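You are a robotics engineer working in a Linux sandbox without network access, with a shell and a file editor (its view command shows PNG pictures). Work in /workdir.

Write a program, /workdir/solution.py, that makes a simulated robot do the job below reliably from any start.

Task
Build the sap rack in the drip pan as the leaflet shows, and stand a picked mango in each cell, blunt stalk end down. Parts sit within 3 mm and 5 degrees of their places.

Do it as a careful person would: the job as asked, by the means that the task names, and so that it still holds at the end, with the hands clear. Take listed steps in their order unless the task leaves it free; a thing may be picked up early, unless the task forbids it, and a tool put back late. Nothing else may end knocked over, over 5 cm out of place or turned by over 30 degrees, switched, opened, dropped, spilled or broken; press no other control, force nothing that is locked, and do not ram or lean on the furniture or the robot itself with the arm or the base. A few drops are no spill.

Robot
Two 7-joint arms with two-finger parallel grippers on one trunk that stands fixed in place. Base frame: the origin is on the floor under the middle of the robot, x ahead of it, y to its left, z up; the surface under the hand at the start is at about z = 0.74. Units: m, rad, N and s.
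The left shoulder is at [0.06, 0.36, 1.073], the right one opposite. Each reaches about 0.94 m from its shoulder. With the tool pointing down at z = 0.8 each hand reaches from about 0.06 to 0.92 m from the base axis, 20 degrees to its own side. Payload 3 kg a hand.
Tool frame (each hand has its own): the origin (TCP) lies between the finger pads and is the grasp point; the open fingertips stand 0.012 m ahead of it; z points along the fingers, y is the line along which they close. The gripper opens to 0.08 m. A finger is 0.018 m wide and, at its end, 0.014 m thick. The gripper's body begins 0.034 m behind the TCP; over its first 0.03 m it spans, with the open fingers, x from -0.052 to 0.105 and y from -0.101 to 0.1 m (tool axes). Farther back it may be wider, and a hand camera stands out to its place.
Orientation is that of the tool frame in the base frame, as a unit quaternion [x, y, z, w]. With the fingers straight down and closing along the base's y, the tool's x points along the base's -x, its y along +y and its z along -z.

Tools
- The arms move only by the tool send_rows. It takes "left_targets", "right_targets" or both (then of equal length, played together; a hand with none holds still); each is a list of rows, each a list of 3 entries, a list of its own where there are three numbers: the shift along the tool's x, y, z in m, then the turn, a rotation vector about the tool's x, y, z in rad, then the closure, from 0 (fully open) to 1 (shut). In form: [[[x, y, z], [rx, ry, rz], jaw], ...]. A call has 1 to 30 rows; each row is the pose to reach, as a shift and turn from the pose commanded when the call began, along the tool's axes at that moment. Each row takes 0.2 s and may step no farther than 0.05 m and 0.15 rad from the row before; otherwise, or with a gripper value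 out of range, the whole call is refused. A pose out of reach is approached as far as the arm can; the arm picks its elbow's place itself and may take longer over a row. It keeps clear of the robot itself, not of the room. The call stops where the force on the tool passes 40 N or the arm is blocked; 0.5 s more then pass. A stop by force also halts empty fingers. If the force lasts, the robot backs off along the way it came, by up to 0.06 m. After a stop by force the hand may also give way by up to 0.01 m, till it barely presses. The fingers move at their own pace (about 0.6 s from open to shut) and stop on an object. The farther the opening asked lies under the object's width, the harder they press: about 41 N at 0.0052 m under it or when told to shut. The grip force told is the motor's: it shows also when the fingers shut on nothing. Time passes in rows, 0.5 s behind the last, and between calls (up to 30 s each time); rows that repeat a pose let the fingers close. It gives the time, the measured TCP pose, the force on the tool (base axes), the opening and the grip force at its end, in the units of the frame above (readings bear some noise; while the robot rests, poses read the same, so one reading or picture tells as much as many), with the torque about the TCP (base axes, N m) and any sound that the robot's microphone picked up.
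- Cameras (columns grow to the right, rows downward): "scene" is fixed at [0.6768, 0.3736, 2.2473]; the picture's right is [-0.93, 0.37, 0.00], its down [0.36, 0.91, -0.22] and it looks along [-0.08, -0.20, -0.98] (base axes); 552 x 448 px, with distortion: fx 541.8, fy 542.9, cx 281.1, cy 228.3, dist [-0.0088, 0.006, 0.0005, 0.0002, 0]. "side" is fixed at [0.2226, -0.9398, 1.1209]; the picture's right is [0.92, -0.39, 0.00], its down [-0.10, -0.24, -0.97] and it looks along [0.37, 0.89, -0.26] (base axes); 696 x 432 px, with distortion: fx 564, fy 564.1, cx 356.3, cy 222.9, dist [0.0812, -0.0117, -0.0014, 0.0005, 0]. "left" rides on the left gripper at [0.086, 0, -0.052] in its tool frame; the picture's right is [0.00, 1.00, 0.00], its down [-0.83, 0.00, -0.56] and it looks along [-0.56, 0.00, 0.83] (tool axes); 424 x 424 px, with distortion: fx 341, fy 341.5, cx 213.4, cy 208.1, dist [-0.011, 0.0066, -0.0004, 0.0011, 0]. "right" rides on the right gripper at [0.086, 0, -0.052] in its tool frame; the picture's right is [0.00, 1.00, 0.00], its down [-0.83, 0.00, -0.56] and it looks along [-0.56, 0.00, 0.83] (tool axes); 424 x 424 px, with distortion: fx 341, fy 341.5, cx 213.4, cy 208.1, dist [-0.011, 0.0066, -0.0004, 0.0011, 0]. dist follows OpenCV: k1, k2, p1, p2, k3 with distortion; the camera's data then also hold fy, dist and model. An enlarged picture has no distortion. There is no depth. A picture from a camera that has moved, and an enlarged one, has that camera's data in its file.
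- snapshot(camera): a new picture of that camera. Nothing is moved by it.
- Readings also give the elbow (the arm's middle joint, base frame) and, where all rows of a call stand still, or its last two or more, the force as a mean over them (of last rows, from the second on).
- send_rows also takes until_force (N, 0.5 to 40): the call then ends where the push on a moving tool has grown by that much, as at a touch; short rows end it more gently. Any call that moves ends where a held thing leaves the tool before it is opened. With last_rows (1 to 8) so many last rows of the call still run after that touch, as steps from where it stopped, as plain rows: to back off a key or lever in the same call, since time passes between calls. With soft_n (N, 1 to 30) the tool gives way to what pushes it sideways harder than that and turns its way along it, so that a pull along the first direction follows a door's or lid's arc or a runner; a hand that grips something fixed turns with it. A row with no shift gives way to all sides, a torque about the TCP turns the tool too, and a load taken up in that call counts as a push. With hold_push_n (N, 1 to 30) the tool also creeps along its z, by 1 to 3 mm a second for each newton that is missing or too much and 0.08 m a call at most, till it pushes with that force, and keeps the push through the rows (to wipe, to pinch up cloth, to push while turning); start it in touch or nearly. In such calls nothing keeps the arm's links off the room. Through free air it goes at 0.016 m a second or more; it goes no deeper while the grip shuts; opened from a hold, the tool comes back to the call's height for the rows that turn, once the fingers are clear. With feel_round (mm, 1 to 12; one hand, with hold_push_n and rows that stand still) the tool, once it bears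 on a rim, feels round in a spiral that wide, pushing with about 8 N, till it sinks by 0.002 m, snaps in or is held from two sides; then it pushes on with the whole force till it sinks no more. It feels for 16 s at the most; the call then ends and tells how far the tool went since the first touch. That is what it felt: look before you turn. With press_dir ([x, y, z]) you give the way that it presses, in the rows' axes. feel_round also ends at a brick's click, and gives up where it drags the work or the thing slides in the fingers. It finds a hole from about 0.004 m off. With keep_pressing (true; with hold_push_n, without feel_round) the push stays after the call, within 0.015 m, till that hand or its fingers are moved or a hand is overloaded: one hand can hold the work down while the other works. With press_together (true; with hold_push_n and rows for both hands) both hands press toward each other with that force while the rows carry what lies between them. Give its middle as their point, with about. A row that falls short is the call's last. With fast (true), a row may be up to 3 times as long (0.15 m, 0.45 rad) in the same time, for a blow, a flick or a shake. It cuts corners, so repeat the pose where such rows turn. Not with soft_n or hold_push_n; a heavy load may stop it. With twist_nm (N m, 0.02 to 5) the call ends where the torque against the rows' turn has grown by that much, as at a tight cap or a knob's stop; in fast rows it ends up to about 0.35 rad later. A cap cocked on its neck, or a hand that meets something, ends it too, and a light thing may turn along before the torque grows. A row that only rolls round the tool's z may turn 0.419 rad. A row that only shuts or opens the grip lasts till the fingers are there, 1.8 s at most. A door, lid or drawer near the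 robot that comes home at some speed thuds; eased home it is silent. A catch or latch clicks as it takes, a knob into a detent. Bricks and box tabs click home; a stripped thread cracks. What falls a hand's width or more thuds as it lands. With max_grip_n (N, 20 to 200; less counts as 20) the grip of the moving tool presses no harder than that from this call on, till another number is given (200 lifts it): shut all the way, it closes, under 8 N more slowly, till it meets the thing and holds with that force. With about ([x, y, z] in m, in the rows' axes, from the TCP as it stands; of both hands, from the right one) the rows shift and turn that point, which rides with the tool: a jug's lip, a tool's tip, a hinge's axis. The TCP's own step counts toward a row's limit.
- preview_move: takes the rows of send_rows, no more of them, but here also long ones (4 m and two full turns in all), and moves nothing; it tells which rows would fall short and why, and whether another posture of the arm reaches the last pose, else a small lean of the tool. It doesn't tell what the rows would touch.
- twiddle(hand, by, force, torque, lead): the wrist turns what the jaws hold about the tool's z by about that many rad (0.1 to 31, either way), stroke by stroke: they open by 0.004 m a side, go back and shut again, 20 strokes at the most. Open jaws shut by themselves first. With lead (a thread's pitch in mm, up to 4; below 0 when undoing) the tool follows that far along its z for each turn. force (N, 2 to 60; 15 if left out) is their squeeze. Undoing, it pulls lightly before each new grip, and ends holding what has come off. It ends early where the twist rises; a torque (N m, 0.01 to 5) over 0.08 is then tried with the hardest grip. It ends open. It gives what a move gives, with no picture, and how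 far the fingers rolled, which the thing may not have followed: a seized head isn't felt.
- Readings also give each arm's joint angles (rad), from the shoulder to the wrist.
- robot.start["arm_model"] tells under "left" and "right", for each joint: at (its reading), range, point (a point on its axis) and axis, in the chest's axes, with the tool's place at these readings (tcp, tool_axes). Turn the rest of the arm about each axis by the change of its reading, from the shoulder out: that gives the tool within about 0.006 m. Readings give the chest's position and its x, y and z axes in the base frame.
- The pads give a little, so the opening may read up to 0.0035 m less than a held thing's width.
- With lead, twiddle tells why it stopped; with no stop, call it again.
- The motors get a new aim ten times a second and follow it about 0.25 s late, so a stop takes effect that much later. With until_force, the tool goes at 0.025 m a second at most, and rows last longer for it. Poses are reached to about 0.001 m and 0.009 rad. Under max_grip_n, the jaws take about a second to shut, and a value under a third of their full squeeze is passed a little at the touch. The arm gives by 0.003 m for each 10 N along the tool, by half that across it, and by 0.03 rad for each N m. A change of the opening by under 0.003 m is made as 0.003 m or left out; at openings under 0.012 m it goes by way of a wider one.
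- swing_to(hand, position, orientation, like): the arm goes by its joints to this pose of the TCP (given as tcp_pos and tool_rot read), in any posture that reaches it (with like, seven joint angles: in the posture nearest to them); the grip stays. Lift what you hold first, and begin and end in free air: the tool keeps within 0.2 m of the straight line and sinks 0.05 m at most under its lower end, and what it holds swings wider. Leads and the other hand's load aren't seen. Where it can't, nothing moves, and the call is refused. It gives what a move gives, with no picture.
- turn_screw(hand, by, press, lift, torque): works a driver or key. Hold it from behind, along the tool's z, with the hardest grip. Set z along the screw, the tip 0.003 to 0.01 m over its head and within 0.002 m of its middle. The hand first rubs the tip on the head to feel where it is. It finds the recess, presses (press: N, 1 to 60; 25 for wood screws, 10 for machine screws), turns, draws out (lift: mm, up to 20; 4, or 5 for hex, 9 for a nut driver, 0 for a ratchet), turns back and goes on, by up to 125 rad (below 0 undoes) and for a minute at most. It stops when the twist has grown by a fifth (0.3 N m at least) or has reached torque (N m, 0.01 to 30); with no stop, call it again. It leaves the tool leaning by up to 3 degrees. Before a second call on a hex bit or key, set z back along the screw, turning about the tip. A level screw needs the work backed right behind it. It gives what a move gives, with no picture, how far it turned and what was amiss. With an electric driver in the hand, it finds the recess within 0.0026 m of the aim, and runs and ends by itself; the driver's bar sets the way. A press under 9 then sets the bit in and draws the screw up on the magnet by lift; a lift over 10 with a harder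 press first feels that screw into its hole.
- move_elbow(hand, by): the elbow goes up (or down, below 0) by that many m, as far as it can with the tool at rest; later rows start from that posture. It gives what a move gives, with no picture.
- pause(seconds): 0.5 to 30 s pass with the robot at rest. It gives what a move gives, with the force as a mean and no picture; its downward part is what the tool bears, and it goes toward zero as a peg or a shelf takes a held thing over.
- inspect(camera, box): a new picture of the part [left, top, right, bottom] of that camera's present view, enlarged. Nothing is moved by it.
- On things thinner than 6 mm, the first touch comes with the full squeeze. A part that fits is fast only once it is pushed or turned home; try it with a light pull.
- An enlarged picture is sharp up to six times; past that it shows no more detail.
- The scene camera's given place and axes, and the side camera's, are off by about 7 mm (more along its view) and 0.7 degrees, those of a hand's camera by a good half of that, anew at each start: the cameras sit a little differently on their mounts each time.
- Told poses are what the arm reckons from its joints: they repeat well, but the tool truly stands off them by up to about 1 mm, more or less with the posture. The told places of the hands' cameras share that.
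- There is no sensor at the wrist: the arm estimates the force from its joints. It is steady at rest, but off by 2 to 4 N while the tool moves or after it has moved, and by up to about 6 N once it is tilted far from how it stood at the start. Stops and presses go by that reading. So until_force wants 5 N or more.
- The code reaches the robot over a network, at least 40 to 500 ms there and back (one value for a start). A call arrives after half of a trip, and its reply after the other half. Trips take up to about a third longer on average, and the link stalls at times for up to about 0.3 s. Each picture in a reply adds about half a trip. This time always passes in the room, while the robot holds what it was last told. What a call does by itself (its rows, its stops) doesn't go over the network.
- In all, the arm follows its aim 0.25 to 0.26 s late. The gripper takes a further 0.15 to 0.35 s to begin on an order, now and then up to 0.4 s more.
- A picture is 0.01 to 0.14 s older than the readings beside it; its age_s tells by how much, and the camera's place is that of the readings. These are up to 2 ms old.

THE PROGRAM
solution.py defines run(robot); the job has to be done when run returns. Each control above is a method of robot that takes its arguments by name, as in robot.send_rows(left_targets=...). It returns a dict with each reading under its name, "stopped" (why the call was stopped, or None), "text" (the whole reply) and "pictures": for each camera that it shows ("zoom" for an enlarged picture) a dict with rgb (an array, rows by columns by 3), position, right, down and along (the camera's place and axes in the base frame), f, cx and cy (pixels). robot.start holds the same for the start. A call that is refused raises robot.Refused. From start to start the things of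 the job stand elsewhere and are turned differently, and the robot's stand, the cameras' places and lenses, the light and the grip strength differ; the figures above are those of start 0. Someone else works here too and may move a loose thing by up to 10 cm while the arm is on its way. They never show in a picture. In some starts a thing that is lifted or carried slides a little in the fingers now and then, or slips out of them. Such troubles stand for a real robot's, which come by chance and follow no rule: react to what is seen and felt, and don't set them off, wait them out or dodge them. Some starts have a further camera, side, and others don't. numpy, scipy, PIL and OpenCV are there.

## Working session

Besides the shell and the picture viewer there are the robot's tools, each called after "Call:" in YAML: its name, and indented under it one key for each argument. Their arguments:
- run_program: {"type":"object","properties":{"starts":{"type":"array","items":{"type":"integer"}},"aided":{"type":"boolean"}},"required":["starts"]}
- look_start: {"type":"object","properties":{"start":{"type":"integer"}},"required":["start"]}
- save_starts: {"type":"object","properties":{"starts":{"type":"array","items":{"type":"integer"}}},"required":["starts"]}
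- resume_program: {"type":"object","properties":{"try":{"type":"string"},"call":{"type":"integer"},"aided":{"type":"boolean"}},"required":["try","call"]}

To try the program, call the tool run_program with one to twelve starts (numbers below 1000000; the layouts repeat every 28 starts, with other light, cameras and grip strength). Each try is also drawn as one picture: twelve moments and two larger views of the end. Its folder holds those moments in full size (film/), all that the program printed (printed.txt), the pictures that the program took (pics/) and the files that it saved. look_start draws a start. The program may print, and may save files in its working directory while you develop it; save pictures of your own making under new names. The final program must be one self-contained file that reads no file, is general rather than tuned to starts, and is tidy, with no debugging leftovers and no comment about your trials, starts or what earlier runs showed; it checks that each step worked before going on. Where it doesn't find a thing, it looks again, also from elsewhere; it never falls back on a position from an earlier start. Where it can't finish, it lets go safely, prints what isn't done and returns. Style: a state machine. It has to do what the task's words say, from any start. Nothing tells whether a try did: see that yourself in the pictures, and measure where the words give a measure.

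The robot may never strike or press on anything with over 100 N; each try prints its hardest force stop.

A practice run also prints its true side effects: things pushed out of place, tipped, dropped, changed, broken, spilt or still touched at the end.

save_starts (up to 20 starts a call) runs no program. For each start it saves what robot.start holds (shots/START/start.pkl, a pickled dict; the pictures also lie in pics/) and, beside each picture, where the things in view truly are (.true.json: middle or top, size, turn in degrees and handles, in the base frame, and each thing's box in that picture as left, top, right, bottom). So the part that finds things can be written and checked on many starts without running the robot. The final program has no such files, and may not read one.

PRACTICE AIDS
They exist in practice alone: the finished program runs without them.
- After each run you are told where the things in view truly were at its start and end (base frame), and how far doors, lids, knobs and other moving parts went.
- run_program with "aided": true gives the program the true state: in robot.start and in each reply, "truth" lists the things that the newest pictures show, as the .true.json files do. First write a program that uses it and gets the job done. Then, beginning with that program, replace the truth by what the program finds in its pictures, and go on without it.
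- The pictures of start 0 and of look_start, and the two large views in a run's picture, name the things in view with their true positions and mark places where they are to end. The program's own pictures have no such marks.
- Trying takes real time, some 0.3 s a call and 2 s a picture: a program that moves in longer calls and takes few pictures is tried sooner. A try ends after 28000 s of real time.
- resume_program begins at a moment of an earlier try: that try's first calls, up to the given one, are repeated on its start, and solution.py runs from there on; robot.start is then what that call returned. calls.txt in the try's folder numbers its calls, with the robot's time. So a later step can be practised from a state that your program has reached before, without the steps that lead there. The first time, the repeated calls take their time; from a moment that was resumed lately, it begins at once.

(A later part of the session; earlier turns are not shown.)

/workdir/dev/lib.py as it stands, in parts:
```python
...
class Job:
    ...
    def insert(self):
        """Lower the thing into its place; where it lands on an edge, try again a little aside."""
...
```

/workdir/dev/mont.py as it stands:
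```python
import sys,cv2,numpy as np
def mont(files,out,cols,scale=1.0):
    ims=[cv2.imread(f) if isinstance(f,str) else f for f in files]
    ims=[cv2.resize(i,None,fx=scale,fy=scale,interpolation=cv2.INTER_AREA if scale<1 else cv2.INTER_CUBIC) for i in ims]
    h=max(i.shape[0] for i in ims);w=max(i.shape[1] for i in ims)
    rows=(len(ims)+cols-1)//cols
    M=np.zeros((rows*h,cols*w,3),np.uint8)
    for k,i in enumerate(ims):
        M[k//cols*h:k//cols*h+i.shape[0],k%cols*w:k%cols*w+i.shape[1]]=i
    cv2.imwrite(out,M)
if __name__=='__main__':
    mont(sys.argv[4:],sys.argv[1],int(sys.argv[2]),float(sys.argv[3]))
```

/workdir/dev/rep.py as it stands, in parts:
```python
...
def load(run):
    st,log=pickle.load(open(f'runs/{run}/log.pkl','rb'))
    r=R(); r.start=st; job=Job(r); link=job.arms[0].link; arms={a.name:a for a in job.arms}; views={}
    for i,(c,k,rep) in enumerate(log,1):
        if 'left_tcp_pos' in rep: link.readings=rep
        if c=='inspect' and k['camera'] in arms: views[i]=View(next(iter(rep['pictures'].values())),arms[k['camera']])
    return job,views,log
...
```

Call:
run_program:
  starts: [67,68,69,70,72,73]
  aided: true

```text
start 67: the program ran to its end; ended at 918 s after 599 calls; force stops 0; side effects: none; picture: runs/036_start67/film.png
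truly, at the start (base frame, m): drip pan middle [0.467, 0.12, 0.753], turned 162.0 degrees; end plate middle [0.479, -0.209, 0.795], turned 4.0 degrees; end plate middle [0.482, -0.251, 0.795], turned 4.0 degrees; cell divider middle [0.471, -0.083, 0.766], turned 4.0 degrees; cell divider middle [0.473, -0.125, 0.766], turned 4.0 degrees; cell divider middle [0.476, -0.167, 0.766], turned 4.0 degrees; bearer rod middle [0.542, 0.478, 0.761], turned -112.0 degrees; side rail middle [0.621, 0.445, 0.766], turned -112.0 degrees; bearer rod middle [0.581, 0.462, 0.761], turned -112.0 degrees; side rail middle [0.659, 0.429, 0.766], turned -112.0 degrees; picked mango middle [0.643, -0.076, 0.763], turned 3.0 degrees; picked mango middle [0.713, -0.182, 0.763], turned 26.0 degrees; picked mango middle [0.584, -0.357, 0.763], turned -13.0 degrees; picked mango middle [0.733, 0.159, 0.763], turned -108.0 degrees; plate stand middle [0.476, -0.167, 0.75], turned -86.0 degrees; rail rest middle [0.601, 0.453, 0.751], turned -112.0 degrees
truly, at the end (base frame, m): drip pan middle [0.467, 0.12, 0.753], turned 162.0 degrees; end plate middle [0.336, 0.163, 0.792], turned -108.0 degrees; end plate middle [0.599, 0.077, 0.792], turned 72.0 degrees; cell divider middle [0.471, -0.083, 0.766], turned 4.0 degrees; cell divider middle [0.473, -0.125, 0.766], turned 4.0 degrees; cell divider middle [0.476, -0.167, 0.766], turned 4.0 degrees; bearer rod middle [0.462, 0.104, 0.784], turned -18.0 degrees; side rail middle [0.621, 0.445, 0.766], turned -112.0 degrees; bearer rod middle [0.507, 0.19, 0.795], turned -38.0 degrees; side rail middle [0.659, 0.429, 0.766], turned -112.0 degrees; picked mango middle [0.643, -0.076, 0.763], turned 3.0 degrees; picked mango middle [0.713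, -0.182, 0.763], turned 26.0 degrees; picked mango middle [0.584, -0.357, 0.763], turned -13.0 degrees; picked mango middle [0.733, 0.159, 0.763], turned -108.0 degrees
carry: the bearer rod has slipped out of the fingers
choose: one bearer rod is missing
choose: there is no way to bring the next bearer rod to the rack
choose: one bearer rod is missing
choose: one bearer rod is missing
choose: one bearer rod is missing
choose: one bearer rod is missing
choose: one bearer rod is missing
choose: one bearer rod is missing
choose: one bearer rod is missing
choose: one bearer rod is missing
choose: one bearer rod is missing
choose: there is no way to bring the next bearer rod to the rack
Not seen in place: bearer rod, side rail, side rail, cell divider, cell divider, cell divider, mango, mango, mango, mango.

start 68: the program ran to its end; ended at 1534 s after 848 calls; force stops 0; side effects: none; picture: runs/036_start68/film.png
truly, at the start (base frame, m): drip pan middle [0.593, 0.043, 0.753], turned -97.0 degrees; end plate middle [0.548, -0.332, 0.795], turned 31.0 degrees; end plate middle [0.569, -0.369, 0.795], turned 31.0 degrees; cell divider middle [0.484, -0.224, 0.766], turned 31.0 degrees; cell divider middle [0.505, -0.26, 0.766], turned 31.0 degrees; cell divider middle [0.526, -0.296, 0.766], turned 31.0 degrees; bearer rod middle [0.508, 0.451, 0.761], turned -100.0 degrees; side rail middle [0.591, 0.436, 0.766], turned -100.0 degrees; bearer rod middle [0.549, 0.444, 0.761], turned -100.0 degrees; side rail middle [0.632, 0.429, 0.766], turned -100.0 degrees; picked mango middle [0.774, -0.174, 0.763], turned -6.0 degrees; picked mango middle [0.79, -0.283, 0.763], turned 2.0 degrees; picked mango middle [0.706, -0.41, 0.763], turned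 -8.0 degrees; picked mango middle [0.754, -0.047, 0.763], turned -67.0 degrees; plate stand middle [0.526, -0.296, 0.75], turned -59.0 degrees; rail rest middle [0.57, 0.44, 0.751], turned -100.0 degrees
truly, at the end (base frame, m): drip pan middle [0.593, 0.043, 0.753], turned -97.0 degrees; end plate middle [0.611, 0.181, 0.792], turned 173.0 degrees; end plate middle [0.575, -0.094, 0.792], turned -8.0 degrees; cell divider middle [0.484, -0.224, 0.766], turned 31.0 degrees; cell divider middle [0.505, -0.26, 0.766], turned 31.0 degrees; cell divider middle [0.526, -0.296, 0.766], turned 31.0 degrees; bearer rod middle [0.592, 0.168, 0.781], turned -97.0 degrees; side rail middle [0.595, 0.443, 0.766], turned -100.0 degrees; bearer rod middle [0.609, 0.041, 0.784], turned -97.0 degrees; side rail middle [0.636, 0.429, 0.766], turned -100.0 degrees; picked mango middle [0.774, -0.174, 0.763], turned -6.0 degrees; picked mango middle [0.79, -0.283, 0.763], turned 2.0 degrees; picked mango middle [0.706, -0.41, 0.763], turned -8.0 degrees; picked mango middle [0.754, -0.047, 0.763], turned -67.0 degrees
carry: a thing has slipped out of the fingers
carry: the bearer rod has slipped out of the fingers
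insert: the bearer rod does not go into its place
insert: the bearer rod does not go into its place
insert: the bearer rod does not go into its place
choose: one bearer rod is missing
choose: one bearer rod is missing
choose: one bearer rod is missing
choose: one bearer rod is missing
choose: one bearer rod is missing
choose: one bearer rod is missing
choose: one bearer rod is missing
grasp: the right hand did not get to its goal: it fell short
Not seen in place: bearer rod, side rail, side rail, cell divider, cell divider, cell divider, mango, mango, mango, mango.

start 69: the program ran to its end; ended at 1067 s after 712 calls; force stops 0; side effects: none; picture: runs/036_start69/film.png
truly, at the start (base frame, m): drip pan middle [0.493, 0.007, 0.753], turned 164.0 degrees; end plate middle [0.439, -0.285, 0.795], turned 24.0 degrees; end plate middle [0.457, -0.323, 0.795], turned 24.0 degrees; cell divider middle [0.388, -0.17, 0.766], turned 24.0 degrees; cell divider middle [0.405, -0.208, 0.766], turned 24.0 degrees; cell divider middle [0.422, -0.246, 0.766], turned 24.0 degrees; bearer rod middle [0.556, 0.293, 0.761], turned -94.0 degrees; side rail middle [0.641, 0.288, 0.766], turned -94.0 degrees; bearer rod middle [0.598, 0.291, 0.761], turned -94.0 degrees; side rail middle [0.683, 0.285, 0.766], turned -94.0 degrees; picked mango middle [0.611, -0.188, 0.763], turned -13.0 degrees; picked mango middle [0.608, -0.316, 0.763], turned 4.0 degrees; picked mango middle [0.7, -0.423, 0.763], turned 26.0 degrees; picked mango middle [0.733, -0.041, 0.763], turned -94.0 degrees; rail rest middle [0.62, 0.289, 0.751], turned -94.0 degrees; plate stand middle [0.422, -0.246, 0.75], turned -66.0 degrees
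truly, at the end (base frame, m): drip pan middle [0.493, 0.007, 0.753], turned 164.0 degrees; end plate middle [0.36, 0.043, 0.792], turned 74.0 degrees; end plate middle [0.626, -0.03, 0.792], turned 74.0 degrees; cell divider middle [0.559, -0.011, 0.821], turned -105.0 degrees; cell divider middle [0.426, 0.026, 0.821], turned 74.0 degrees; cell divider middle [0.493, 0.007, 0.822], turned 74.0 degrees; bearer rod middle [0.488, -0.01, 0.784], turned -15.0 degrees; side rail middle [0.484, -0.026, 0.821], turned -16.0 degrees; bearer rod middle [0.497, 0.024, 0.784], turned -15.0 degrees; side rail middle [0.502, 0.04, 0.821], turned 164.0 degrees; picked mango middle [0.388, 0.038, 0.839], turned -8.0 degrees; picked mango middle [0.454, 0.019, 0.839], turned -5.0 degrees; picked mango middle [0.52, 0.0, 0.839], turned 6.0 degrees; picked mango middle [0.593, -0.017, 0.841], turned 80.0 degrees
carry: the bearer rod has slipped out of the fingers
grasp: a thing has slipped out of the fingers
carry: the mango has slipped out of the fingers
The rack is built and the mangoes stand in it.

start 70: the program ran to its end; ended at 1296 s after 753 calls; force stops 0; side effects: none; picture: runs/036_start70/film.png
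truly, at the start (base frame, m): drip pan middle [0.405, 0.096, 0.753], turned -140.0 degrees; end plate middle [0.505, -0.257, 0.795], turned 2.0 degrees; end plate middle [0.506, -0.299, 0.795], turned 2.0 degrees; cell divider middle [0.501, -0.132, 0.766], turned 2.0 degrees; cell divider middle [0.502, -0.174, 0.766], turned 2.0 degrees; cell divider middle [0.503, -0.216, 0.766], turned 2.0 degrees; bearer rod middle [0.455, 0.462, 0.761], turned -99.0 degrees; side rail middle [0.538, 0.449, 0.766], turned -99.0 degrees; bearer rod middle [0.496, 0.456, 0.761], turned -99.0 degrees; side rail middle [0.58, 0.442, 0.766], turned -99.0 degrees; picked mango middle [0.767, -0.119, 0.763], turned 5.0 degrees; picked mango middle [0.753, -0.211, 0.763], turned 5.0 degrees; picked mango middle [0.784, -0.3, 0.763], turned -2.0 degrees; picked mango middle [0.735, 0.138, 0.763], turned -120.0 degrees; rail rest middle [0.518, 0.452, 0.751], turned -99.0 degrees; plate stand middle [0.503, -0.216, 0.75], turned -88.0 degrees
truly, at the end (base frame, m): drip pan middle [0.405, 0.096, 0.753], turned -140.0 degrees; end plate middle [0.51, 0.186, 0.792], turned 130.0 degrees; end plate middle [0.3, 0.006, 0.792], turned 130.0 degrees; cell divider middle [0.501, -0.132, 0.766], turned 2.0 degrees; cell divider middle [0.502, -0.174, 0.766], turned 2.0 degrees; cell divider middle [0.503, -0.216, 0.766], turned 2.0 degrees; bearer rod middle [0.445, 0.119, 0.806], turned -137.0 degrees; side rail middle [0.538, 0.449, 0.766], turned -99.0 degrees; bearer rod middle [0.456, 0.462, 0.761], turned 81.0 degrees; side rail middle [0.58, 0.442, 0.766], turned -99.0 degrees; picked mango middle [0.767, -0.119, 0.763], turned 5.0 degrees; picked mango middle [0.753, -0.211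, 0.763], turned 5.0 degrees; picked mango middle [0.784, -0.3, 0.763], turned -2.0 degrees; picked mango middle [0.735, 0.138, 0.763], turned -120.0 degrees
carry: the bearer rod has slipped out of the fingers
insert: the bearer rod does not go into its place
grasp: the fingers missed the bearer rod
grasp: the fingers missed the bearer rod
grasp: the fingers missed the bearer rod
grasp: the fingers missed the bearer rod
grasp: the fingers missed the bearer rod
grasp: the fingers missed the bearer rod
grasp: the fingers missed the bearer rod
grasp: the fingers missed the bearer rod
grasp: the fingers missed the bearer rod
grasp: the fingers missed the bearer rod
grasp: the fingers missed the bearer rod
Not seen in place: bearer rod, bearer rod, side rail, side rail, cell divider, cell divider, cell divider, mango, mango, mango, mango.

start 72: the program ran to its end; ended at 734 s after 447 calls; force stops 0; side effects: none; picture: runs/036_start72/film.png
truly, at the start (base frame, m): drip pan middle [0.545, 0.026, 0.753], turned -81.0 degrees; end plate middle [0.558, -0.349, 0.795], turned -7.0 degrees; end plate middle [0.553, -0.391, 0.795], turned -7.0 degrees; cell divider middle [0.574, -0.224, 0.766], turned -7.0 degrees; cell divider middle [0.569, -0.266, 0.766], turned -7.0 degrees; cell divider middle [0.563, -0.307, 0.766], turned -7.0 degrees; bearer rod middle [0.641, 0.365, 0.761], turned -97.0 degrees; side rail middle [0.725, 0.355, 0.766], turned -97.0 degrees; bearer rod middle [0.683, 0.36, 0.761], turned -97.0 degrees; side rail middle [0.767, 0.351, 0.766], turned -97.0 degrees; picked mango middle [0.731, -0.149, 0.763], turned -15.0 degrees; picked mango middle [0.724, -0.274, 0.763], turned -8.0 degrees; picked mango middle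 [0.806, -0.386, 0.763], turned -31.0 degrees; picked mango middle [0.727, -0.004, 0.763], turned -92.0 degrees; plate stand middle [0.563, -0.307, 0.75], turned -97.0 degrees; rail rest middle [0.704, 0.358, 0.751], turned -97.0 degrees
truly, at the end (base frame, m): drip pan middle [0.545, 0.026, 0.753], turned -81.0 degrees; end plate middle [0.568, -0.11, 0.792], turned 9.0 degrees; end plate middle [0.523, 0.163, 0.792], turned 9.0 degrees; cell divider middle [0.584, -0.225, 0.766], turned -7.0 degrees; cell divider middle [0.569, -0.266, 0.766], turned -7.0 degrees; cell divider middle [0.563, -0.307, 0.766], turned -7.0 degrees; bearer rod middle [0.563, 0.029, 0.784], turned -81.0 degrees; side rail middle [0.58, 0.032, 0.821], turned 99.0 degrees; bearer rod middle [0.529, 0.025, 0.784], turned -81.0 degrees; side rail middle [0.541, -0.175, 0.746], turned 168.0 degrees; picked mango middle [0.731, -0.149, 0.763], turned -15.0 degrees; picked mango middle [0.724, -0.274, 0.763], turned -8.0 degrees; picked mango middle [0.806, -0.386, 0.763], turned -31.0 degrees; picked mango middle [0.727, -0.004, 0.763], turned -92.0 degrees; plate stand middle [0.563, -0.307, 0.75], turned -97.0 degrees
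carry: the bearer rod has slipped out of the fingers
grasp: a thing has slipped out of the fingers
grasp: a thing has slipped out of the fingers
carry: swing_to was refused: it found no way there; nothing moved
survey: swing_to was refused: it found no way there; nothing moved
survey: swing_to was refused: it found no way there; nothing moved
survey: swing_to was refused: it found no way there; nothing moved
survey: swing_to was refused: it found no way there; nothing moved
survey: swing_to was refused: it found no way there; nothing moved
survey: swing_to was refused: it found no way there; nothing moved
survey: swing_to was refused: it found no way there; nothing moved
survey: swing_to was refused: it found no way there; nothing moved
survey: swing_to was refused: it found no way there; nothing moved
Not seen in place: side rail, cell divider, cell divider, cell divider, mango, mango, mango, mango.

start 73: the program ran to its end; ended at 971 s after 596 calls; force stops 0; side effects: none; picture: runs/036_start73/film.png
truly, at the start (base frame, m): drip pan middle [0.539, 0.119, 0.753], turned -167.0 degrees; end plate middle [0.485, -0.179, 0.795], turned 20.0 degrees; end plate middle [0.499, -0.219, 0.795], turned 20.0 degrees; cell divider middle [0.442, -0.061, 0.766], turned 20.0 degrees; cell divider middle [0.456, -0.1, 0.766], turned 20.0 degrees; cell divider middle [0.471, -0.14, 0.766], turned 20.0 degrees; bearer rod middle [0.61, 0.48, 0.761], turned -110.0 degrees; side rail middle [0.689, 0.451, 0.766], turned -110.0 degrees; bearer rod middle [0.649, 0.466, 0.761], turned -110.0 degrees; side rail middle [0.728, 0.436, 0.766], turned -110.0 degrees; picked mango middle [0.643, -0.125, 0.763], turned 2.0 degrees; picked mango middle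 [0.818, -0.127, 0.763], turned 0.0 degrees; picked mango middle [0.7, -0.276, 0.763], turned 31.0 degrees; picked mango middle [0.774, -0.005, 0.763], turned -92.0 degrees; plate stand middle [0.471, -0.14, 0.75], turned -70.0 degrees; rail rest middle [0.669, 0.458, 0.751], turned -110.0 degrees
truly, at the end (base frame, m): drip pan middle [0.539, 0.119, 0.753], turned -167.0 degrees; end plate middle [0.674, 0.15, 0.792], turned 103.0 degrees; end plate middle [0.404, 0.09, 0.792], turned 103.0 degrees; cell divider middle [0.442, -0.061, 0.766], turned 20.0 degrees; cell divider middle [0.456, -0.1, 0.766], turned 20.0 degrees; cell divider middle [0.471, -0.14, 0.766], turned 20.0 degrees; bearer rod middle [0.56, 0.35, 0.759], turned -114.0 degrees; side rail middle [0.689, 0.452, 0.766], turned -110.0 degrees; bearer rod middle [0.535, 0.136, 0.784], turned 13.0 degrees; side rail middle [0.728, 0.436, 0.766], turned -110.0 degrees; picked mango middle [0.643, -0.125, 0.763], turned 2.0 degrees; picked mango middle [0.818, -0.127, 0.763], turned 0.0 degrees; picked mango middle [0.7, -0.276, 0.763], turned 31.0 degrees; picked mango middle [0.774, -0.005, 0.763], turned -92.0 degrees
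carry: the bearer rod has slipped out of the fingers
choose: one bearer rod is missing
choose: one bearer rod is missing
choose: one bearer rod is missing
choose: one bearer rod is missing
choose: one bearer rod is missing
choose: one bearer rod is missing
choose: one bearer rod is missing
choose: one bearer rod is missing
choose: one bearer rod is missing
choose: one bearer rod is missing
choose: there is no way to bring the next bearer rod to the rack
choose: there is no way to bring the next bearer rod to the rack
Not seen in place: bearer rod, side rail, side rail, cell divider, cell divider, cell divider, mango, mango, mango, mango.
```

```bash
cd /workdir; for s in 67 68 69 70 72 73; do echo "-- $s"; grep "NOTE" runs/036_start$s/debug.txt | cut -c1-150; done; cat dev/s6.py; grep -n "REFUSED" runs/036_start72/debug.txt | cut -c1-200 | head -8
```

```text
-- 67
[148] NOTE SABOTAGE bearer rod way
[152] NOTE lies [([542, 478, 761], 11), ([525, 188, 801], 50)]
-- 68
[104] NOTE lost swing_to [ 610.  179. 1020.] thud
[138] NOTE rescue left end plate cost 0.3
[250] NOTE SABOTAGE bearer rod way
[254] NOTE lies [([593, 168, 781], 16), ([549, 444, 761], 9)]
-- 69
[214] NOTE SABOTAGE bearer rod goal
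[219] NOTE lies [([488, -10, 784], 11), ([497, 23, 784], 11)]
[422] NOTE lost send_rows [ 405. -208.  904.] 
[458] NOTE rescue right cell divider cost 0.1
[666] NOTE SABOTAGE mango way
[672] NOTE lies [([388, 38, 839], 84), ([454, 19, 839], 83), ([520, 0, 839], 82), ([593, -17, 841], 90)]
-- 70
[146] NOTE SABOTAGE bearer rod way
[150] NOTE lies [([446, 119, 806], 25), ([496, 456, 761], 9)]
-- 72
[184] NOTE SABOTAGE bearer rod goal
[188] NOTE lies [([562, 28, 784], 11), ([529, 24, 784], 11)]
[230] NOTE lost send_rows [723. 355. 907.] 
[265] NOTE rescue left side rail cost 1.3
[337] NOTE lost send_rows [766. 349. 882.] 
[372] NOTE rescue left side rail cost 1.5
-- 73
[139] NOTE SABOTAGE bearer rod way
[143] NOTE lies [([560, 350, 759], 9), ([649, 466, 761], 10)]
# python3 dev/s6.py run:call ... -> the pictures of the last n inspect calls up to that call
import sys; sys.path.insert(0,'/workdir/dev')
from rep import *
ims=[]
for a in sys.argv[1:]:
    run,c,n=a.split(':')
    st,log=pickle.load(open(f'runs/{run}/log.pkl','rb'))
    ids=[i for i in range(int(c)) if log[i][0]=='inspect'][-int(n):]
    for i in ids:
        im=np.ascontiguousarray(next(iter(log[i][2]['pictures'].values()))['rgb'][...,::-1]); im=cv2.resize(im,(400,400))
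        cv2.putText(im,f"{run[9:]}:{i+1}",(4,16),0,0.55,(0,255,255),1); ims.append(im)
while len(ims)%4: ims.append(0*ims[0])
cv2.imwrite('/tmp/a.png',np.vstack([np.hstack(ims[k:k+4]) for k in range(0,len(ims),4)]))
529:[407] REFUSED swing_to swing_to was refused: it found no way there; nothing moved
530:[408] REFUSED swing_to swing_to was refused: it found no way there; nothing moved
534:[408] REFUSED swing_to swing_to was refused: it found no way there; nothing moved
535:[408] REFUSED swing_to swing_to was refused: it found no way there; nothing moved
536:[409] REFUSED swing_to swing_to was refused: it found no way there; nothing moved
541:[410] REFUSED swing_to swing_to was refused: it found no way there; nothing moved
542:[410] REFUSED swing_to swing_to was refused: it found no way there; nothing moved
543:[411] REFUSED swing_to swing_to was refused: it found no way there; nothing moved
```

```bash
cd /workdir; cat > dev/s7.py <<'E'
# python3 dev/s7.py run:call ... -> the last two close views (before each take_stock's choose)
import sys; sys.path.insert(0,'/workdir/dev')
from rep import *
ims=[]
for a in sys.argv[1:]:
    run,c,sel=a.split(':')
    st,log=pickle.load(open(f'runs/{run}/log.pkl','rb'))
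    ids=[i for i in range(int(c)) if log[i][0]=='inspect']
    for k in sel.split(','):
        i=ids[-int(k)]
        im=np.ascontiguousarray(next(iter(log[i][2]['pictures'].values()))['rgb'][...,::-1])
        cv2.putText(im,f"{run[9:]}:{i+1}",(4,16),0,0.55,(0,255,255),1); ims.append(cv2.resize(im,(424,424)))
while len(ims)%4: ims.append(0*ims[0])
cv2.imwrite('/tmp/a.png',np.vstack([np.hstack(ims[k:k+4]) for k in range(0,len(ims),4)]))
E
for s in 67 68 70 73; do grep -n "SETBACK" runs/036_start$s/debug.txt | cut -c1-100 | head -4; done; sed -n 505,545p runs/036_start72/debug.txt | cut -c1-170
```

```text
177:[152] SETBACK the bearer rod has slipped out of the fingers
299:[239] SETBACK one bearer rod is missing
373:[271] SETBACK there is no way to bring the next bearer rod to the rack
445:[304] SETBACK one bearer rod is missing
140:[104] SETBACK a thing has slipped out of the fingers
304:[254] SETBACK the bearer rod has slipped out of the fingers
423:[357] SETBACK the bearer rod does not go into its place
532:[428] SETBACK the bearer rod does not go into its place
175:[150] SETBACK the bearer rod has slipped out of the fingers
290:[250] SETBACK the bearer rod does not go into its place
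380:[305] SETBACK the fingers missed the bearer rod
459:[350] SETBACK the fingers missed the bearer rod
182:[143] SETBACK the bearer rod has slipped out of the fingers
284:[215] SETBACK one bearer rod is missing
359:[248] SETBACK one bearer rod is missing
432:[283] SETBACK one bearer rod is missing
[372]    side rail None [762.62 350.64 763.86] -96.8 up 0.0
[372] == choose cpu 82s real 334s
[372] NOTE rescue left side rail cost 1.5
[372] == approach cpu 82s real 334s
[373] left at [ 783.4  382.  1044.3] F [0.5 0.3 1.3] w 0.0461 g 0.2
[378] fit301 side rail share 0.98 moved [-0.    0.68 -0.22  2.37 -0.01 -0.09] at [762.86 350.61 764.53] -96.8
[380] fit302 side rail share 1.00 moved [ 0.24  0.59 -0.29  0.25 -0.   -0.04] at [763.12 350.34 765.12] -96.8
[380] == grasp cpu 82s real 339s
[384] left at [740.  305.5 778. ] F [-0.2 -1.2  0.5] w 0.0461 g 0.1
[388] left at [740.5 304.5 777.3] F [-0.5  0.3 -0.9] w 0.0349 g 29.3
[389] left at [738.5 305.2 802.8] F [ 2.   0.9 -2.9] w 0.0349 g 28.9
[390] == hand_over cpu 82s real 343s
[391] right at [ 300.3 -580.  1180. ] F [-0.9 -0.2 -1.3] w 0.0253 g 0.0
[398] fit303 side rail share 0.70 moved [-1.27  0.17  0.42  0.04  0.24  0.35] at [ 481.55   -0.04 1059.8 ] -179.5
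[398] fit304 side rail share 0.61 moved [-0.17 -0.   -0.14  0.    0.06 -0.  ] at [ 481.63   -0.   1059.59] -179.5
[398] fit305 side rail share 0.70 moved [-1.27  0.17  0.42  0.04  0.24  0.35] at [ 481.55   -0.04 1059.8 ] -179.5
[400] fit306 side rail share 0.99 moved [-0.31 -0.38  0.05  0.09  0.15 -0.12] at [ 481.89    0.32 1059.77] -179.6
[404] right at [ 495.2   -7.4 1083.5] F [ 0.3 -1.6 -2.1] w 0.0253 g 0.1
[405] right at [ 494.9   -7.1 1083.5] F [ 0.2 -1.6 -2. ] w 0.0048 g 28.5
[406] left at [ 446.2  -17.  1096.1] F [0.5 1.3 0.6] w 0.0448 g 0.0
[407] left at [ 391.8 -135.2 1090.4] F [-0.5  2.6 -0.7] w 0.0448 g 0.1
[407] == choose cpu 83s real 357s
[407] plan right side rail seat 1 cost 0.2 lean 0 x 0 camx 1.0 az -90 [ 0.53  0.26  0.18  2.03 -0.05  0.87 -0.99]
[407] == carry cpu 83s real 357s
[407] REFUSED swing_to swing_to was refused: it found no way there; nothing moved
[408] REFUSED swing_to swing_to was refused: it found no way there; nothing moved
[408] SETBACK swing_to was refused: it found no way there; nothing moved
[408] == recover cpu 83s real 358s
[408] == survey cpu 83s real 358s
[408] REFUSED swing_to swing_to was refused: it found no way there; nothing moved
[408] REFUSED swing_to swing_to was refused: it found no way there; nothing moved
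[409] REFUSED swing_to swing_to was refused: it found no way there; nothing moved
[409] SETBACK swing_to was refused: it found no way there; nothing moved
[409] == recover cpu 83s real 359s
[410] right at [ 531.2 -190.  1125.7] F [ 0.4 -0.3 -1.6] w 0.0202 g 0.1
[410] == survey cpu 83s real 360s
[410] REFUSED swing_to swing_to was refused: it found no way there; nothing moved
[410] REFUSED swing_to swing_to was refused: it found no way there; nothing moved
[411] REFUSED swing_to swing_to was refused: it found no way there; nothing moved
[411] SETBACK swing_to was refused: it found no way there; nothing moved
[411] == recover cpu 83s real 361s
```

```bash
cd /workdir; python3 dev/s7.py 036_start67:239:4,3,2,1 036_start68:357:1 036_start68:300:4,3 036_start70:250:1 036_start70:200:4,3,2,1 036_start73:215:9,8,2,1; python3 dev/mont.py /tmp/b.png 2 1 $(ls runs/036_start72/film/*.png | tail -4); ls runs/036_start72/film
```

```text
00_0s.png
01_25s.png
02_71s.png
03_104s.png
04_147s.png
05_186s.png
06_261s.png
07_319s.png
08_447s.png
09_558s.png
10_726s.png
11_734s.png
```

View /tmp/a.png

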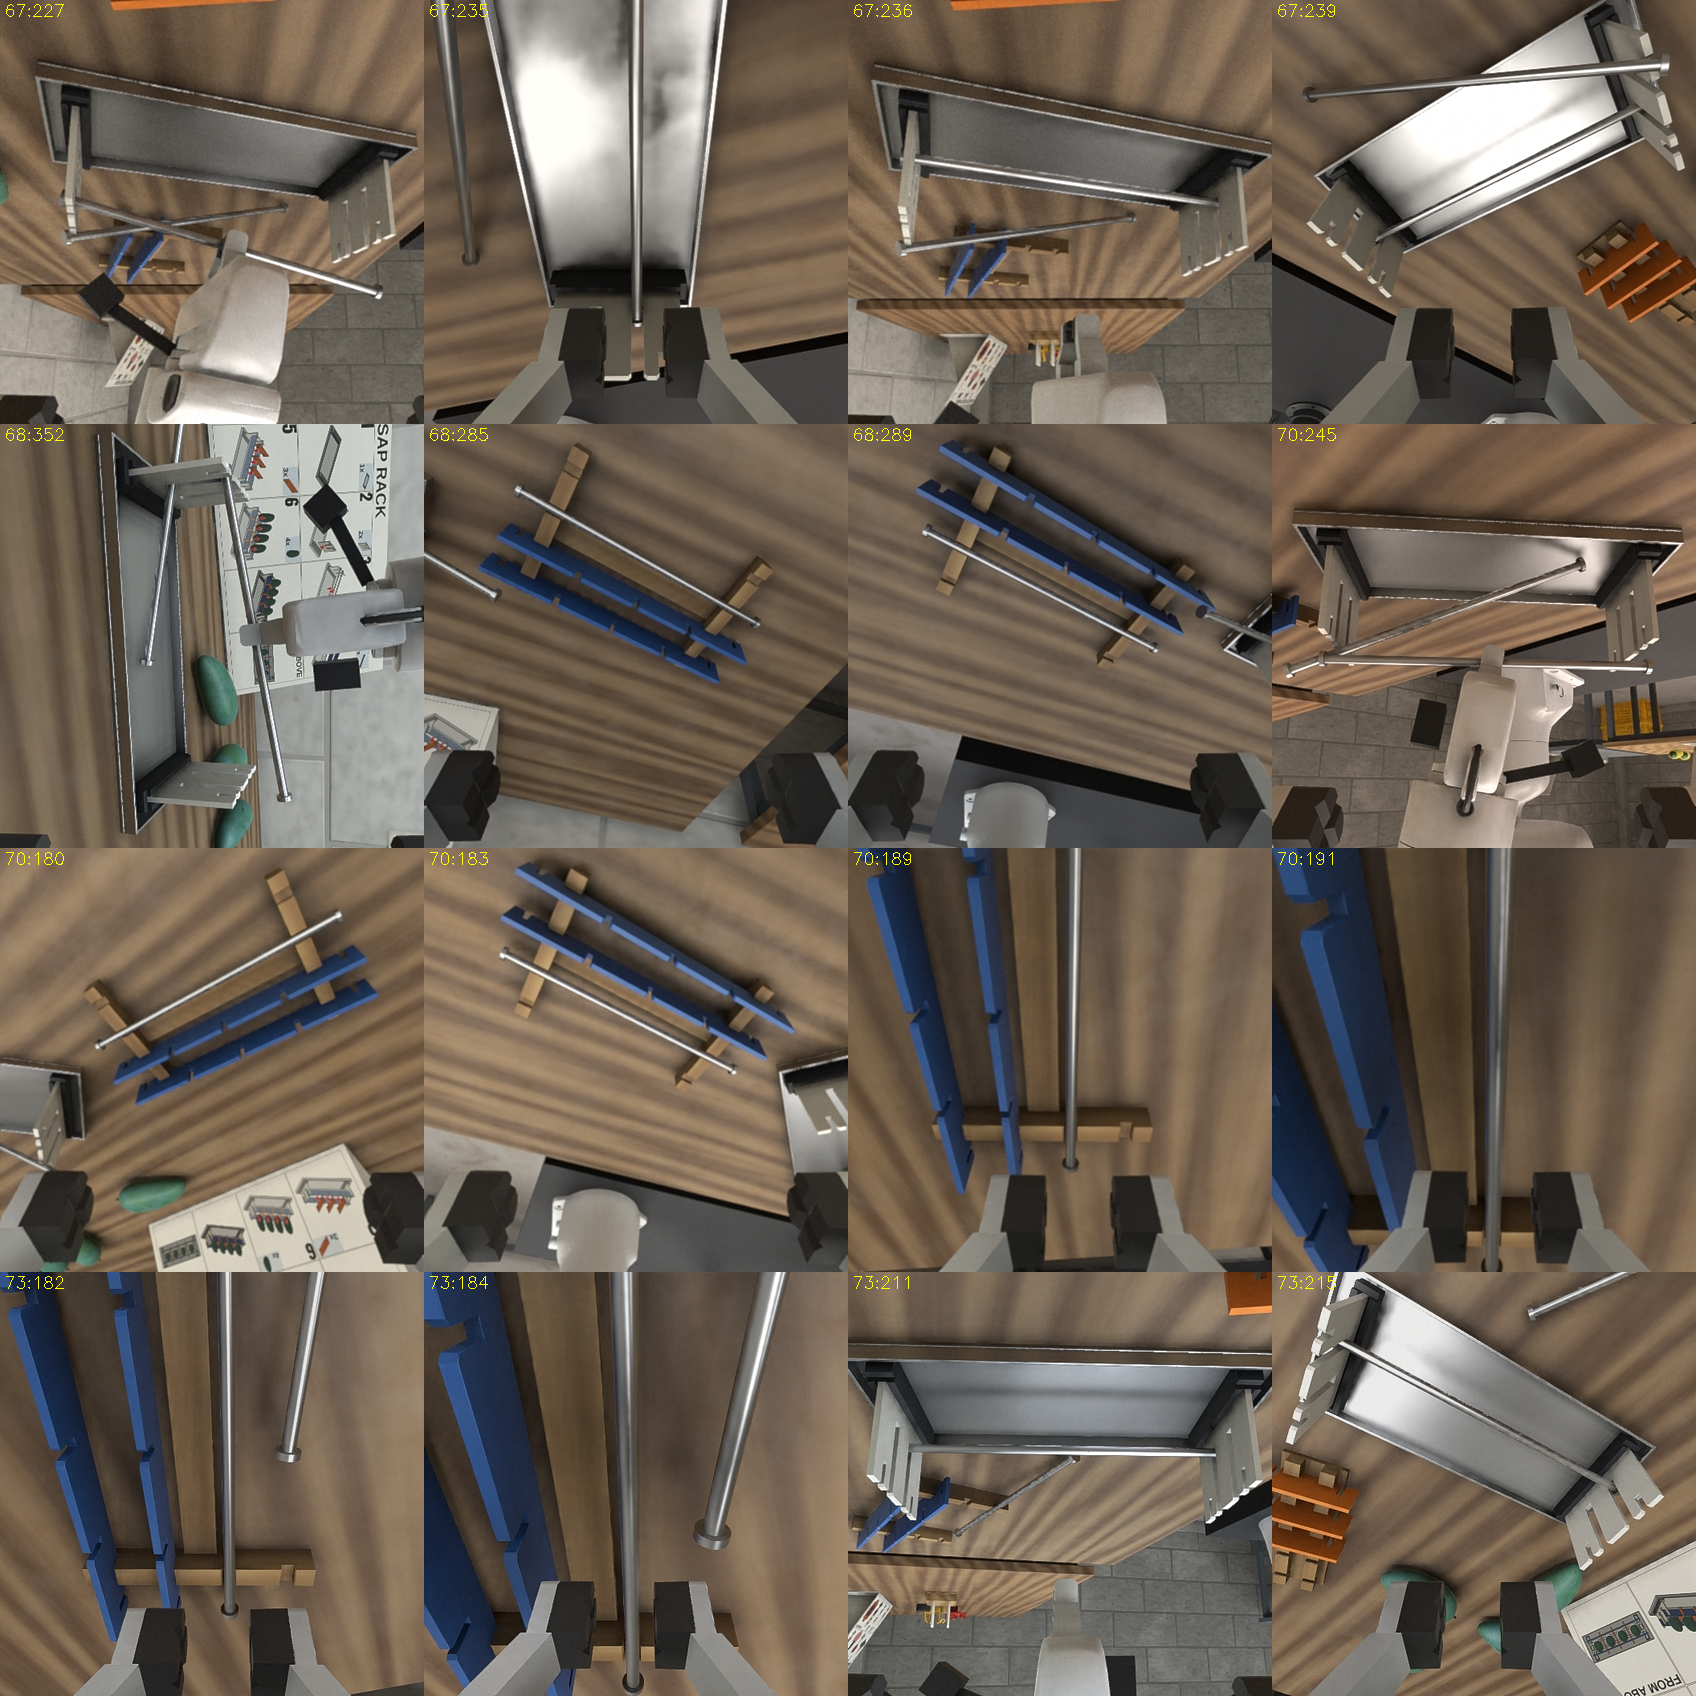

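View /tmp/b.png

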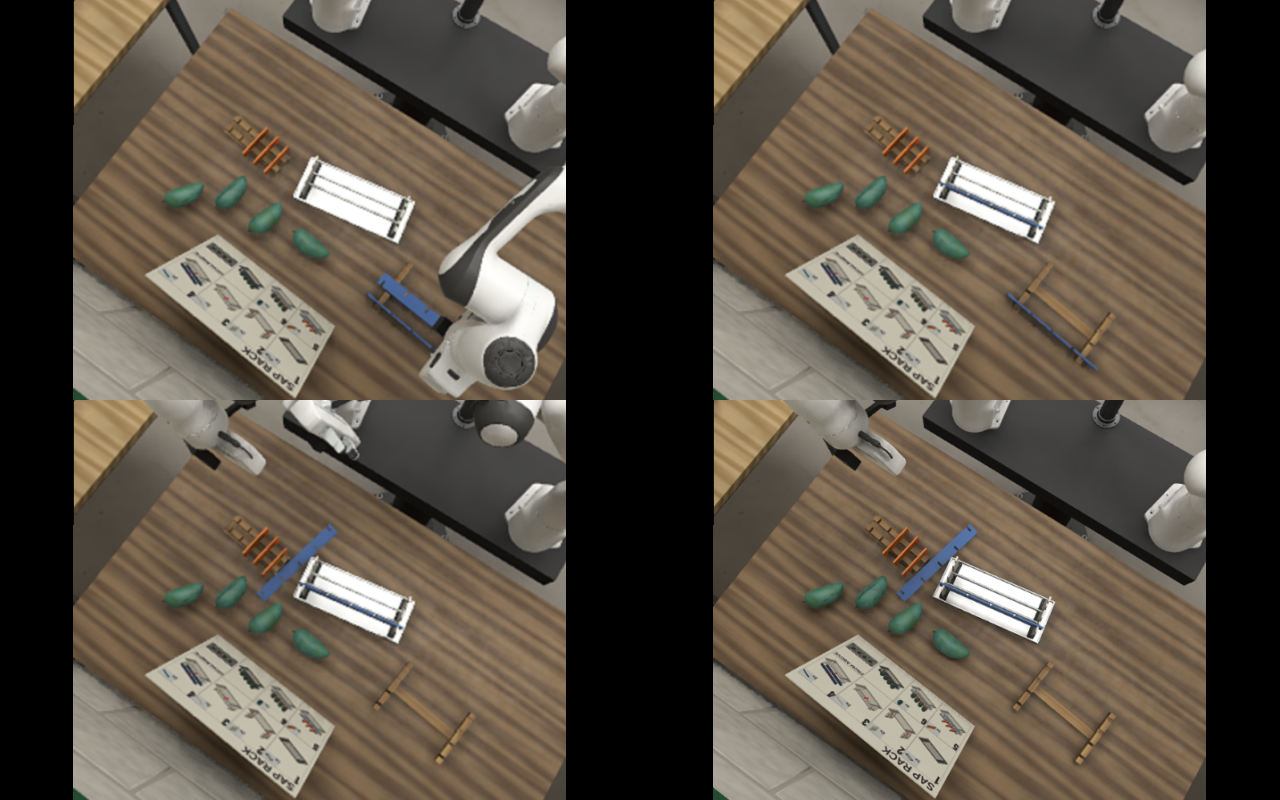

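```bash
cd /workdir; cat dev/m21.py | head -30; python3 dev/m21.py 2>&1 | tail -40 | cut -c1-150; awk -F'[][]' '$2>=250 && $2<=305' runs/036_start70/debug.txt | grep "rod\|plan\|SETB" | cut -c1-160 | tail -22
```

```text
import glob,re,pickle
n=0
for d in sorted(glob.glob('runs/02[2-9]*')+glob.glob('runs/03*')):
    try: L=open(d+'/debug.txt').read().split('\n')
    except FileNotFoundError: continue
    n+=1; state=part=''
    for l in L:
        if '== ' in l: state=l.split()[2]
        m=re.search(r' plan \w+ (?:\w+ )?(\w+) seat',l)
        if m: part=m[1]
        if 'SETBACK' in l and 'slip' in l or 'NOTE lost' in l: print(d[5:],state,part,l[:90])
print(n)
030_start118 grasp divider [362] NOTE lost send_rows [ 658. -131.  872.] 
030_start118 grasp divider [362] SETBACK a thing has slipped out of the fingers
030_start61 grasp plate [102] NOTE lost send_rows [ 443. -220.  859.] 
030_start61 grasp plate [102] SETBACK a thing has slipped out of the fingers
030_start66 grasp rail [240] NOTE lost send_rows [703. 355. 877.] 
030_start66 grasp rail [240] SETBACK a thing has slipped out of the fingers
030_start66 grasp divider [397] NOTE lost send_rows [ 524. -290.  897.] 
030_start66 grasp divider [397] SETBACK a thing has slipped out of the fingers
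034_start57 carry plate [138] SETBACK the end plate has slipped out of the fingers
034_start57 carry rail [663] SETBACK the side rail has slipped out of the fingers
034_start57 carry divider [832] SETBACK the cell divider has slipped out of the fingers
034_start59 carry plate [60] SETBACK the end plate has slipped out of the fingers
034_start59 carry rail [304] SETBACK the side rail has slipped out of the fingers
034_start59 carry divider [477] SETBACK the cell divider has slipped out of the fingers
034_start60 carry plate [62] SETBACK the end plate has slipped out of the fingers
034_start60 carry rail [271] SETBACK the side rail has slipped out of the fingers
034_start60 carry divider [512] SETBACK the cell divider has slipped out of the fingers
034_start63 carry plate [63] SETBACK the end plate has slipped out of the fingers
034_start63 carry rail [342] SETBACK the side rail has slipped out of the fingers
034_start63 carry divider [526] SETBACK the cell divider has slipped out of the fingers
034_start64 carry plate [86] SETBACK the end plate has slipped out of the fingers
034_start64 carry rail [357] SETBACK the side rail has slipped out of the fingers
034_start64 carry divider [471] SETBACK the cell divider has slipped out of the fingers
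034_start65 carry plate [58] SETBACK the end plate has slipped out of the fingers
036_start67 carry rod [152] SETBACK the bearer rod has slipped out of the fingers
036_start68 carry plate [104] NOTE lost swing_to [ 610.  179. 1020.] thud
036_start68 carry plate [104] SETBACK a thing has slipped out of the fingers
036_start68 carry rod [254] SETBACK the bearer rod has slipped out of the fingers
036_start69 carry rod [219] SETBACK the bearer rod has slipped out of the fingers
036_start69 grasp divider [422] NOTE lost send_rows [ 405. -208.  904.] 
036_start69 grasp divider [422] SETBACK a thing has slipped out of the fingers
036_start69 carry mango [672] SETBACK the mango has slipped out of the fingers
036_start70 carry rod [150] SETBACK the bearer rod has slipped out of the fingers
036_start72 carry rod [188] SETBACK the bearer rod has slipped out of the fingers
036_start72 grasp rail [230] NOTE lost send_rows [723. 355. 907.] 
036_start72 grasp rail [230] SETBACK a thing has slipped out of the fingers
036_start72 grasp rail [337] NOTE lost send_rows [766. 349. 882.] 
036_start72 grasp rail [337] SETBACK a thing has slipped out of the fingers
036_start73 carry rod [143] SETBACK the bearer rod has slipped out of the fingers
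76
[250] SETBACK the bearer rod does not go into its place
[270] fit215 bearer rod share 0.41 moved [ 0.    0.02 -0.55  0.   -0.14  0.  ] at [416.49  83.25 783.47] 40.5
[270] fit216 bearer rod share 0.43 moved [ 0.    0.04 -0.61 -0.   -0.25  0.  ] at [416.46  83.28 782.86] 40.5
[270] fit217 bearer rod share 0.31 moved [ 0.    0.02  0.15 -0.    0.26  0.01] at [416.54  83.16 816.67] 40.6
[270] fit218 bearer rod share 0.21 moved [-0.   -0.02 -0.23  0.    0.37  0.  ] at [394.42 109.06 783.89] 40.5
[270] fit219 bearer rod share 0.21 moved [-0.    0.   -0.38  0.    0.8   0.  ] at [394.41 109.06 783.51] 40.5
[270] fit220 bearer rod share 0.49 moved [-0.   -0.1  -1.04 -0.   -0.03  0.02] at [394.51 108.9  815.59] 40.5
[270] OFFSEAT bearer rod None [-0.   -0.1  31.46] [0.03 0.02]
[270]    bearer rod None [ 300.88  579.8  1179.23] 179.8 up 1.0
[270]    bearer rod None [394.51 108.9  815.59] 40.5 up 1.0
[270] plan left bearer rod seat None cost 2.0 lean 10 x 1 camx 1.0 az -90 [-0.28 -0.08  0.03  2.73 -0.39  0.44 -1.63]
[282] fit222 bearer rod share 0.00 moved [-0.   -0.   -0.03 -0.   -0.08  0.  ] at [456.6  462.29 830.15] 80.7
[282] fit223 bearer rod share 0.00 moved [-0.02 -0.   -0.13 -0.   -0.33  0.  ] at [456.6  462.27 830.02] 80.7
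[282] fit224 bearer rod share 0.87 moved [-0.99 -0.03 -2.11  0.    0.91  0.01] at [456.61 462.01 827.79] 80.8
[289] plan right bearer rod seat 1 cost 0.7 lean 0 x 0 camx -1.0 az 90 [ 0.73  0.29  0.22  2.12 -0.09  0.74  0.31]
[305] SETBACK the fingers missed the bearer rod
```

```bash
cd /workdir; python3 dev/m21.py 2>&1 | grep SETBACK | head -16 | cut -c1-70; cat > dev/t3.py <<'E'
import sys; sys.path.insert(0,'/workdir/dev')
from rep import *
st,log=pickle.load(open('runs/036_start72/log.pkl','rb'))
for i in range(391,420):
    c,k,r=log[i-1]
    if c=='inspect': continue
    print(i,c,k.get('hand',list(k)[0][:5]),'L',np.array(r['left_tcp_pos'])*1e3,np.array(r['left_joint angles']),'R',np.array(r['right_tcp_pos'])*1e3,r['right_gripper_width'],r['right_grip_force'],r['stopped'])
print(np.array(r['right_joint angles']),r['left_elbow'],r['right_elbow'])
E
python3 dev/t3.py
```

```text
022_start2 carry plate [78] SETBACK the end plate has slipped out of t
026_start16 carry divider [293] SETBACK the cell divider has slipped o
026_start16 recover divider [294] SETBACK a thing has slipped out of t
026_start16 insert mango [603] SETBACK a thing has slipped out of the 
027_start31 grasp rail [217] SETBACK a thing has slipped out of the fi
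028_start34 grasp mango [61] SETBACK a thing has slipped out of the fi
029_start90 grasp plate [108] SETBACK a thing has slipped out of the f
030_start118 grasp divider [362] SETBACK a thing has slipped out of th
030_start61 grasp plate [102] SETBACK a thing has slipped out of the f
030_start66 grasp rail [240] SETBACK a thing has slipped out of the fi
030_start66 grasp divider [397] SETBACK a thing has slipped out of the
034_start57 carry plate [138] SETBACK the end plate has slipped out of
034_start57 carry rail [663] SETBACK the side rail has slipped out of 
034_start57 carry divider [832] SETBACK the cell divider has slipped o
034_start59 carry plate [60] SETBACK the end plate has slipped out of 
034_start59 carry rail [304] SETBACK the side rail has slipped out of 
391 send_rows right L [739.9 305.  908.3] [ 0.41  0.62 -0.3   1.66 -0.23  0.91  1.75] R [ 300.3 -580.  1180. ] 0.0253 0.0 None
392 swing_to left L [739.  305.5 967.6] [ 0.41  0.54 -0.31  1.63 -0.23  1.02  1.73] R [ 300.4 -580.  1180. ] 0.0253 0.0 None
393 swing_to left L [ 602.1  124.2 1011.6] [ 0.74  0.5  -0.1   1.62 -0.72  1.63  0.9 ] R [ 300.  -580.2 1180. ] 0.0253 0.0 None
394 swing_to left L [ 445.5  -17.3 1156.5] [ 1.08  0.46  0.09  1.64 -1.22  2.24  0.07] R [ 300.2 -580.1 1180. ] 0.0253 0.0 None
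395 swing_to left L [ 446.   -17.3 1095.9] [ 1.07  0.53  0.1   1.66 -1.16  2.2   0.18] R [ 300.2 -580.1 1180. ] 0.0253 0.0 None
396 swing_to right L [ 446.2  -17.1 1096.2] [ 1.07  0.53  0.1   1.66 -1.16  2.2   0.18] R [ 556.1  -41.4 1192.1] 0.0253 0.1 None
397 send_rows right L [ 446.1  -17.  1096.2] [ 1.07  0.53  0.1   1.66 -1.16  2.2   0.18] R [ 557.1  -41.  1192.1] 0.0253 0.1 None
399 send_rows right L [ 446.1  -17.  1096.2] [ 1.07  0.53  0.1   1.66 -1.16  2.2   0.18] R [ 519.2  -20.4 1125.9] 0.0253 0.1 None
401 send_rows right L [ 446.1  -17.  1096.2] [ 1.07  0.53  0.1   1.66 -1.16  2.2   0.18] R [ 509.8  -14.4 1107.7] 0.0253 0.0 None
402 send_rows right L [ 446.1  -17.  1096.2] [ 1.07  0.53  0.1   1.66 -1.16  2.2   0.18] R [ 509.5  -13.7 1108.7] 0.0253 0.0 None
403 send_rows right L [ 446.1  -17.  1096.2] [ 1.07  0.53  0.1   1.66 -1.16  2.2   0.18] R [ 510.1  -14.7 1107.9] 0.0253 0.1 None
404 send_rows right L [ 446.1  -17.  1096.2] [ 1.07  0.53  0.1   1.66 -1.16  2.2   0.18] R [ 495.2   -7.4 1083.5] 0.0253 0.1 None
405 send_rows right L [ 446.1  -17.  1096.2] [ 1.07  0.53  0.1   1.66 -1.16  2.2   0.17] R [ 494.9   -7.1 1083.5] 0.0048 28.5 None
406 send_rows left_ L [ 446.2  -17.  1096.1] [ 1.07  0.53  0.1   1.66 -1.16  2.2   0.17] R [ 494.9   -7.1 1083.4] 0.0048 29.2 None
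407 send_rows left_ L [ 391.8 -135.2 1090.4] [ 1.25  0.87  0.09  1.12 -1.21  2.4   0.02] R [ 494.9   -7.1 1083.3] 0.0048 28.8 None
408 swing_to left L [ 373.  -138.8 1151.8] [ 1.29  0.8   0.08  1.11 -1.26  2.45 -0.09] R [ 495.    -7.1 1083.4] 0.0048 28.9 None
409 swing_to right L [ 373.1 -141.  1150.7] [ 1.29  0.81  0.08  1.1  -1.27  2.45 -0.1 ] R [ 531.4 -189.5 1125.5] 0.0102 28.8 None
410 send_rows right L [ 373.3 -138.4 1151.6] [ 1.29  0.8   0.08  1.11 -1.26  2.45 -0.09] R [ 531.2 -190.  1125.7] 0.0202 0.1 None
411 swing_to right L [ 372.9 -138.9 1151.5] [ 1.29  0.8   0.08  1.1  -1.26  2.45 -0.09] R [ 513.7 -320.9 1152.4] 0.0202 0.0 None
412 swing_to left L [ 529.8  343.7 1207.1] [ 0.5   0.02 -0.16  1.78 -0.68  1.94 -0.36] R [ 513.4 -320.6 1151.5] 0.0202 0.0 None
413 swing_to left L [ 299.9  579.9 1180. ] [-0.54 -0.76 -0.15  2.46 -0.1   1.43 -0.64] R [ 513.3 -320.4 1151.6] 0.0202 0.0 NoneTraceback (most recent call last):
  File "/workdir/dev/t3.py", line 5, in <module>
    c,k,r=log[i-1]
          ~~~^^^^^
IndexError: list index out of range
```

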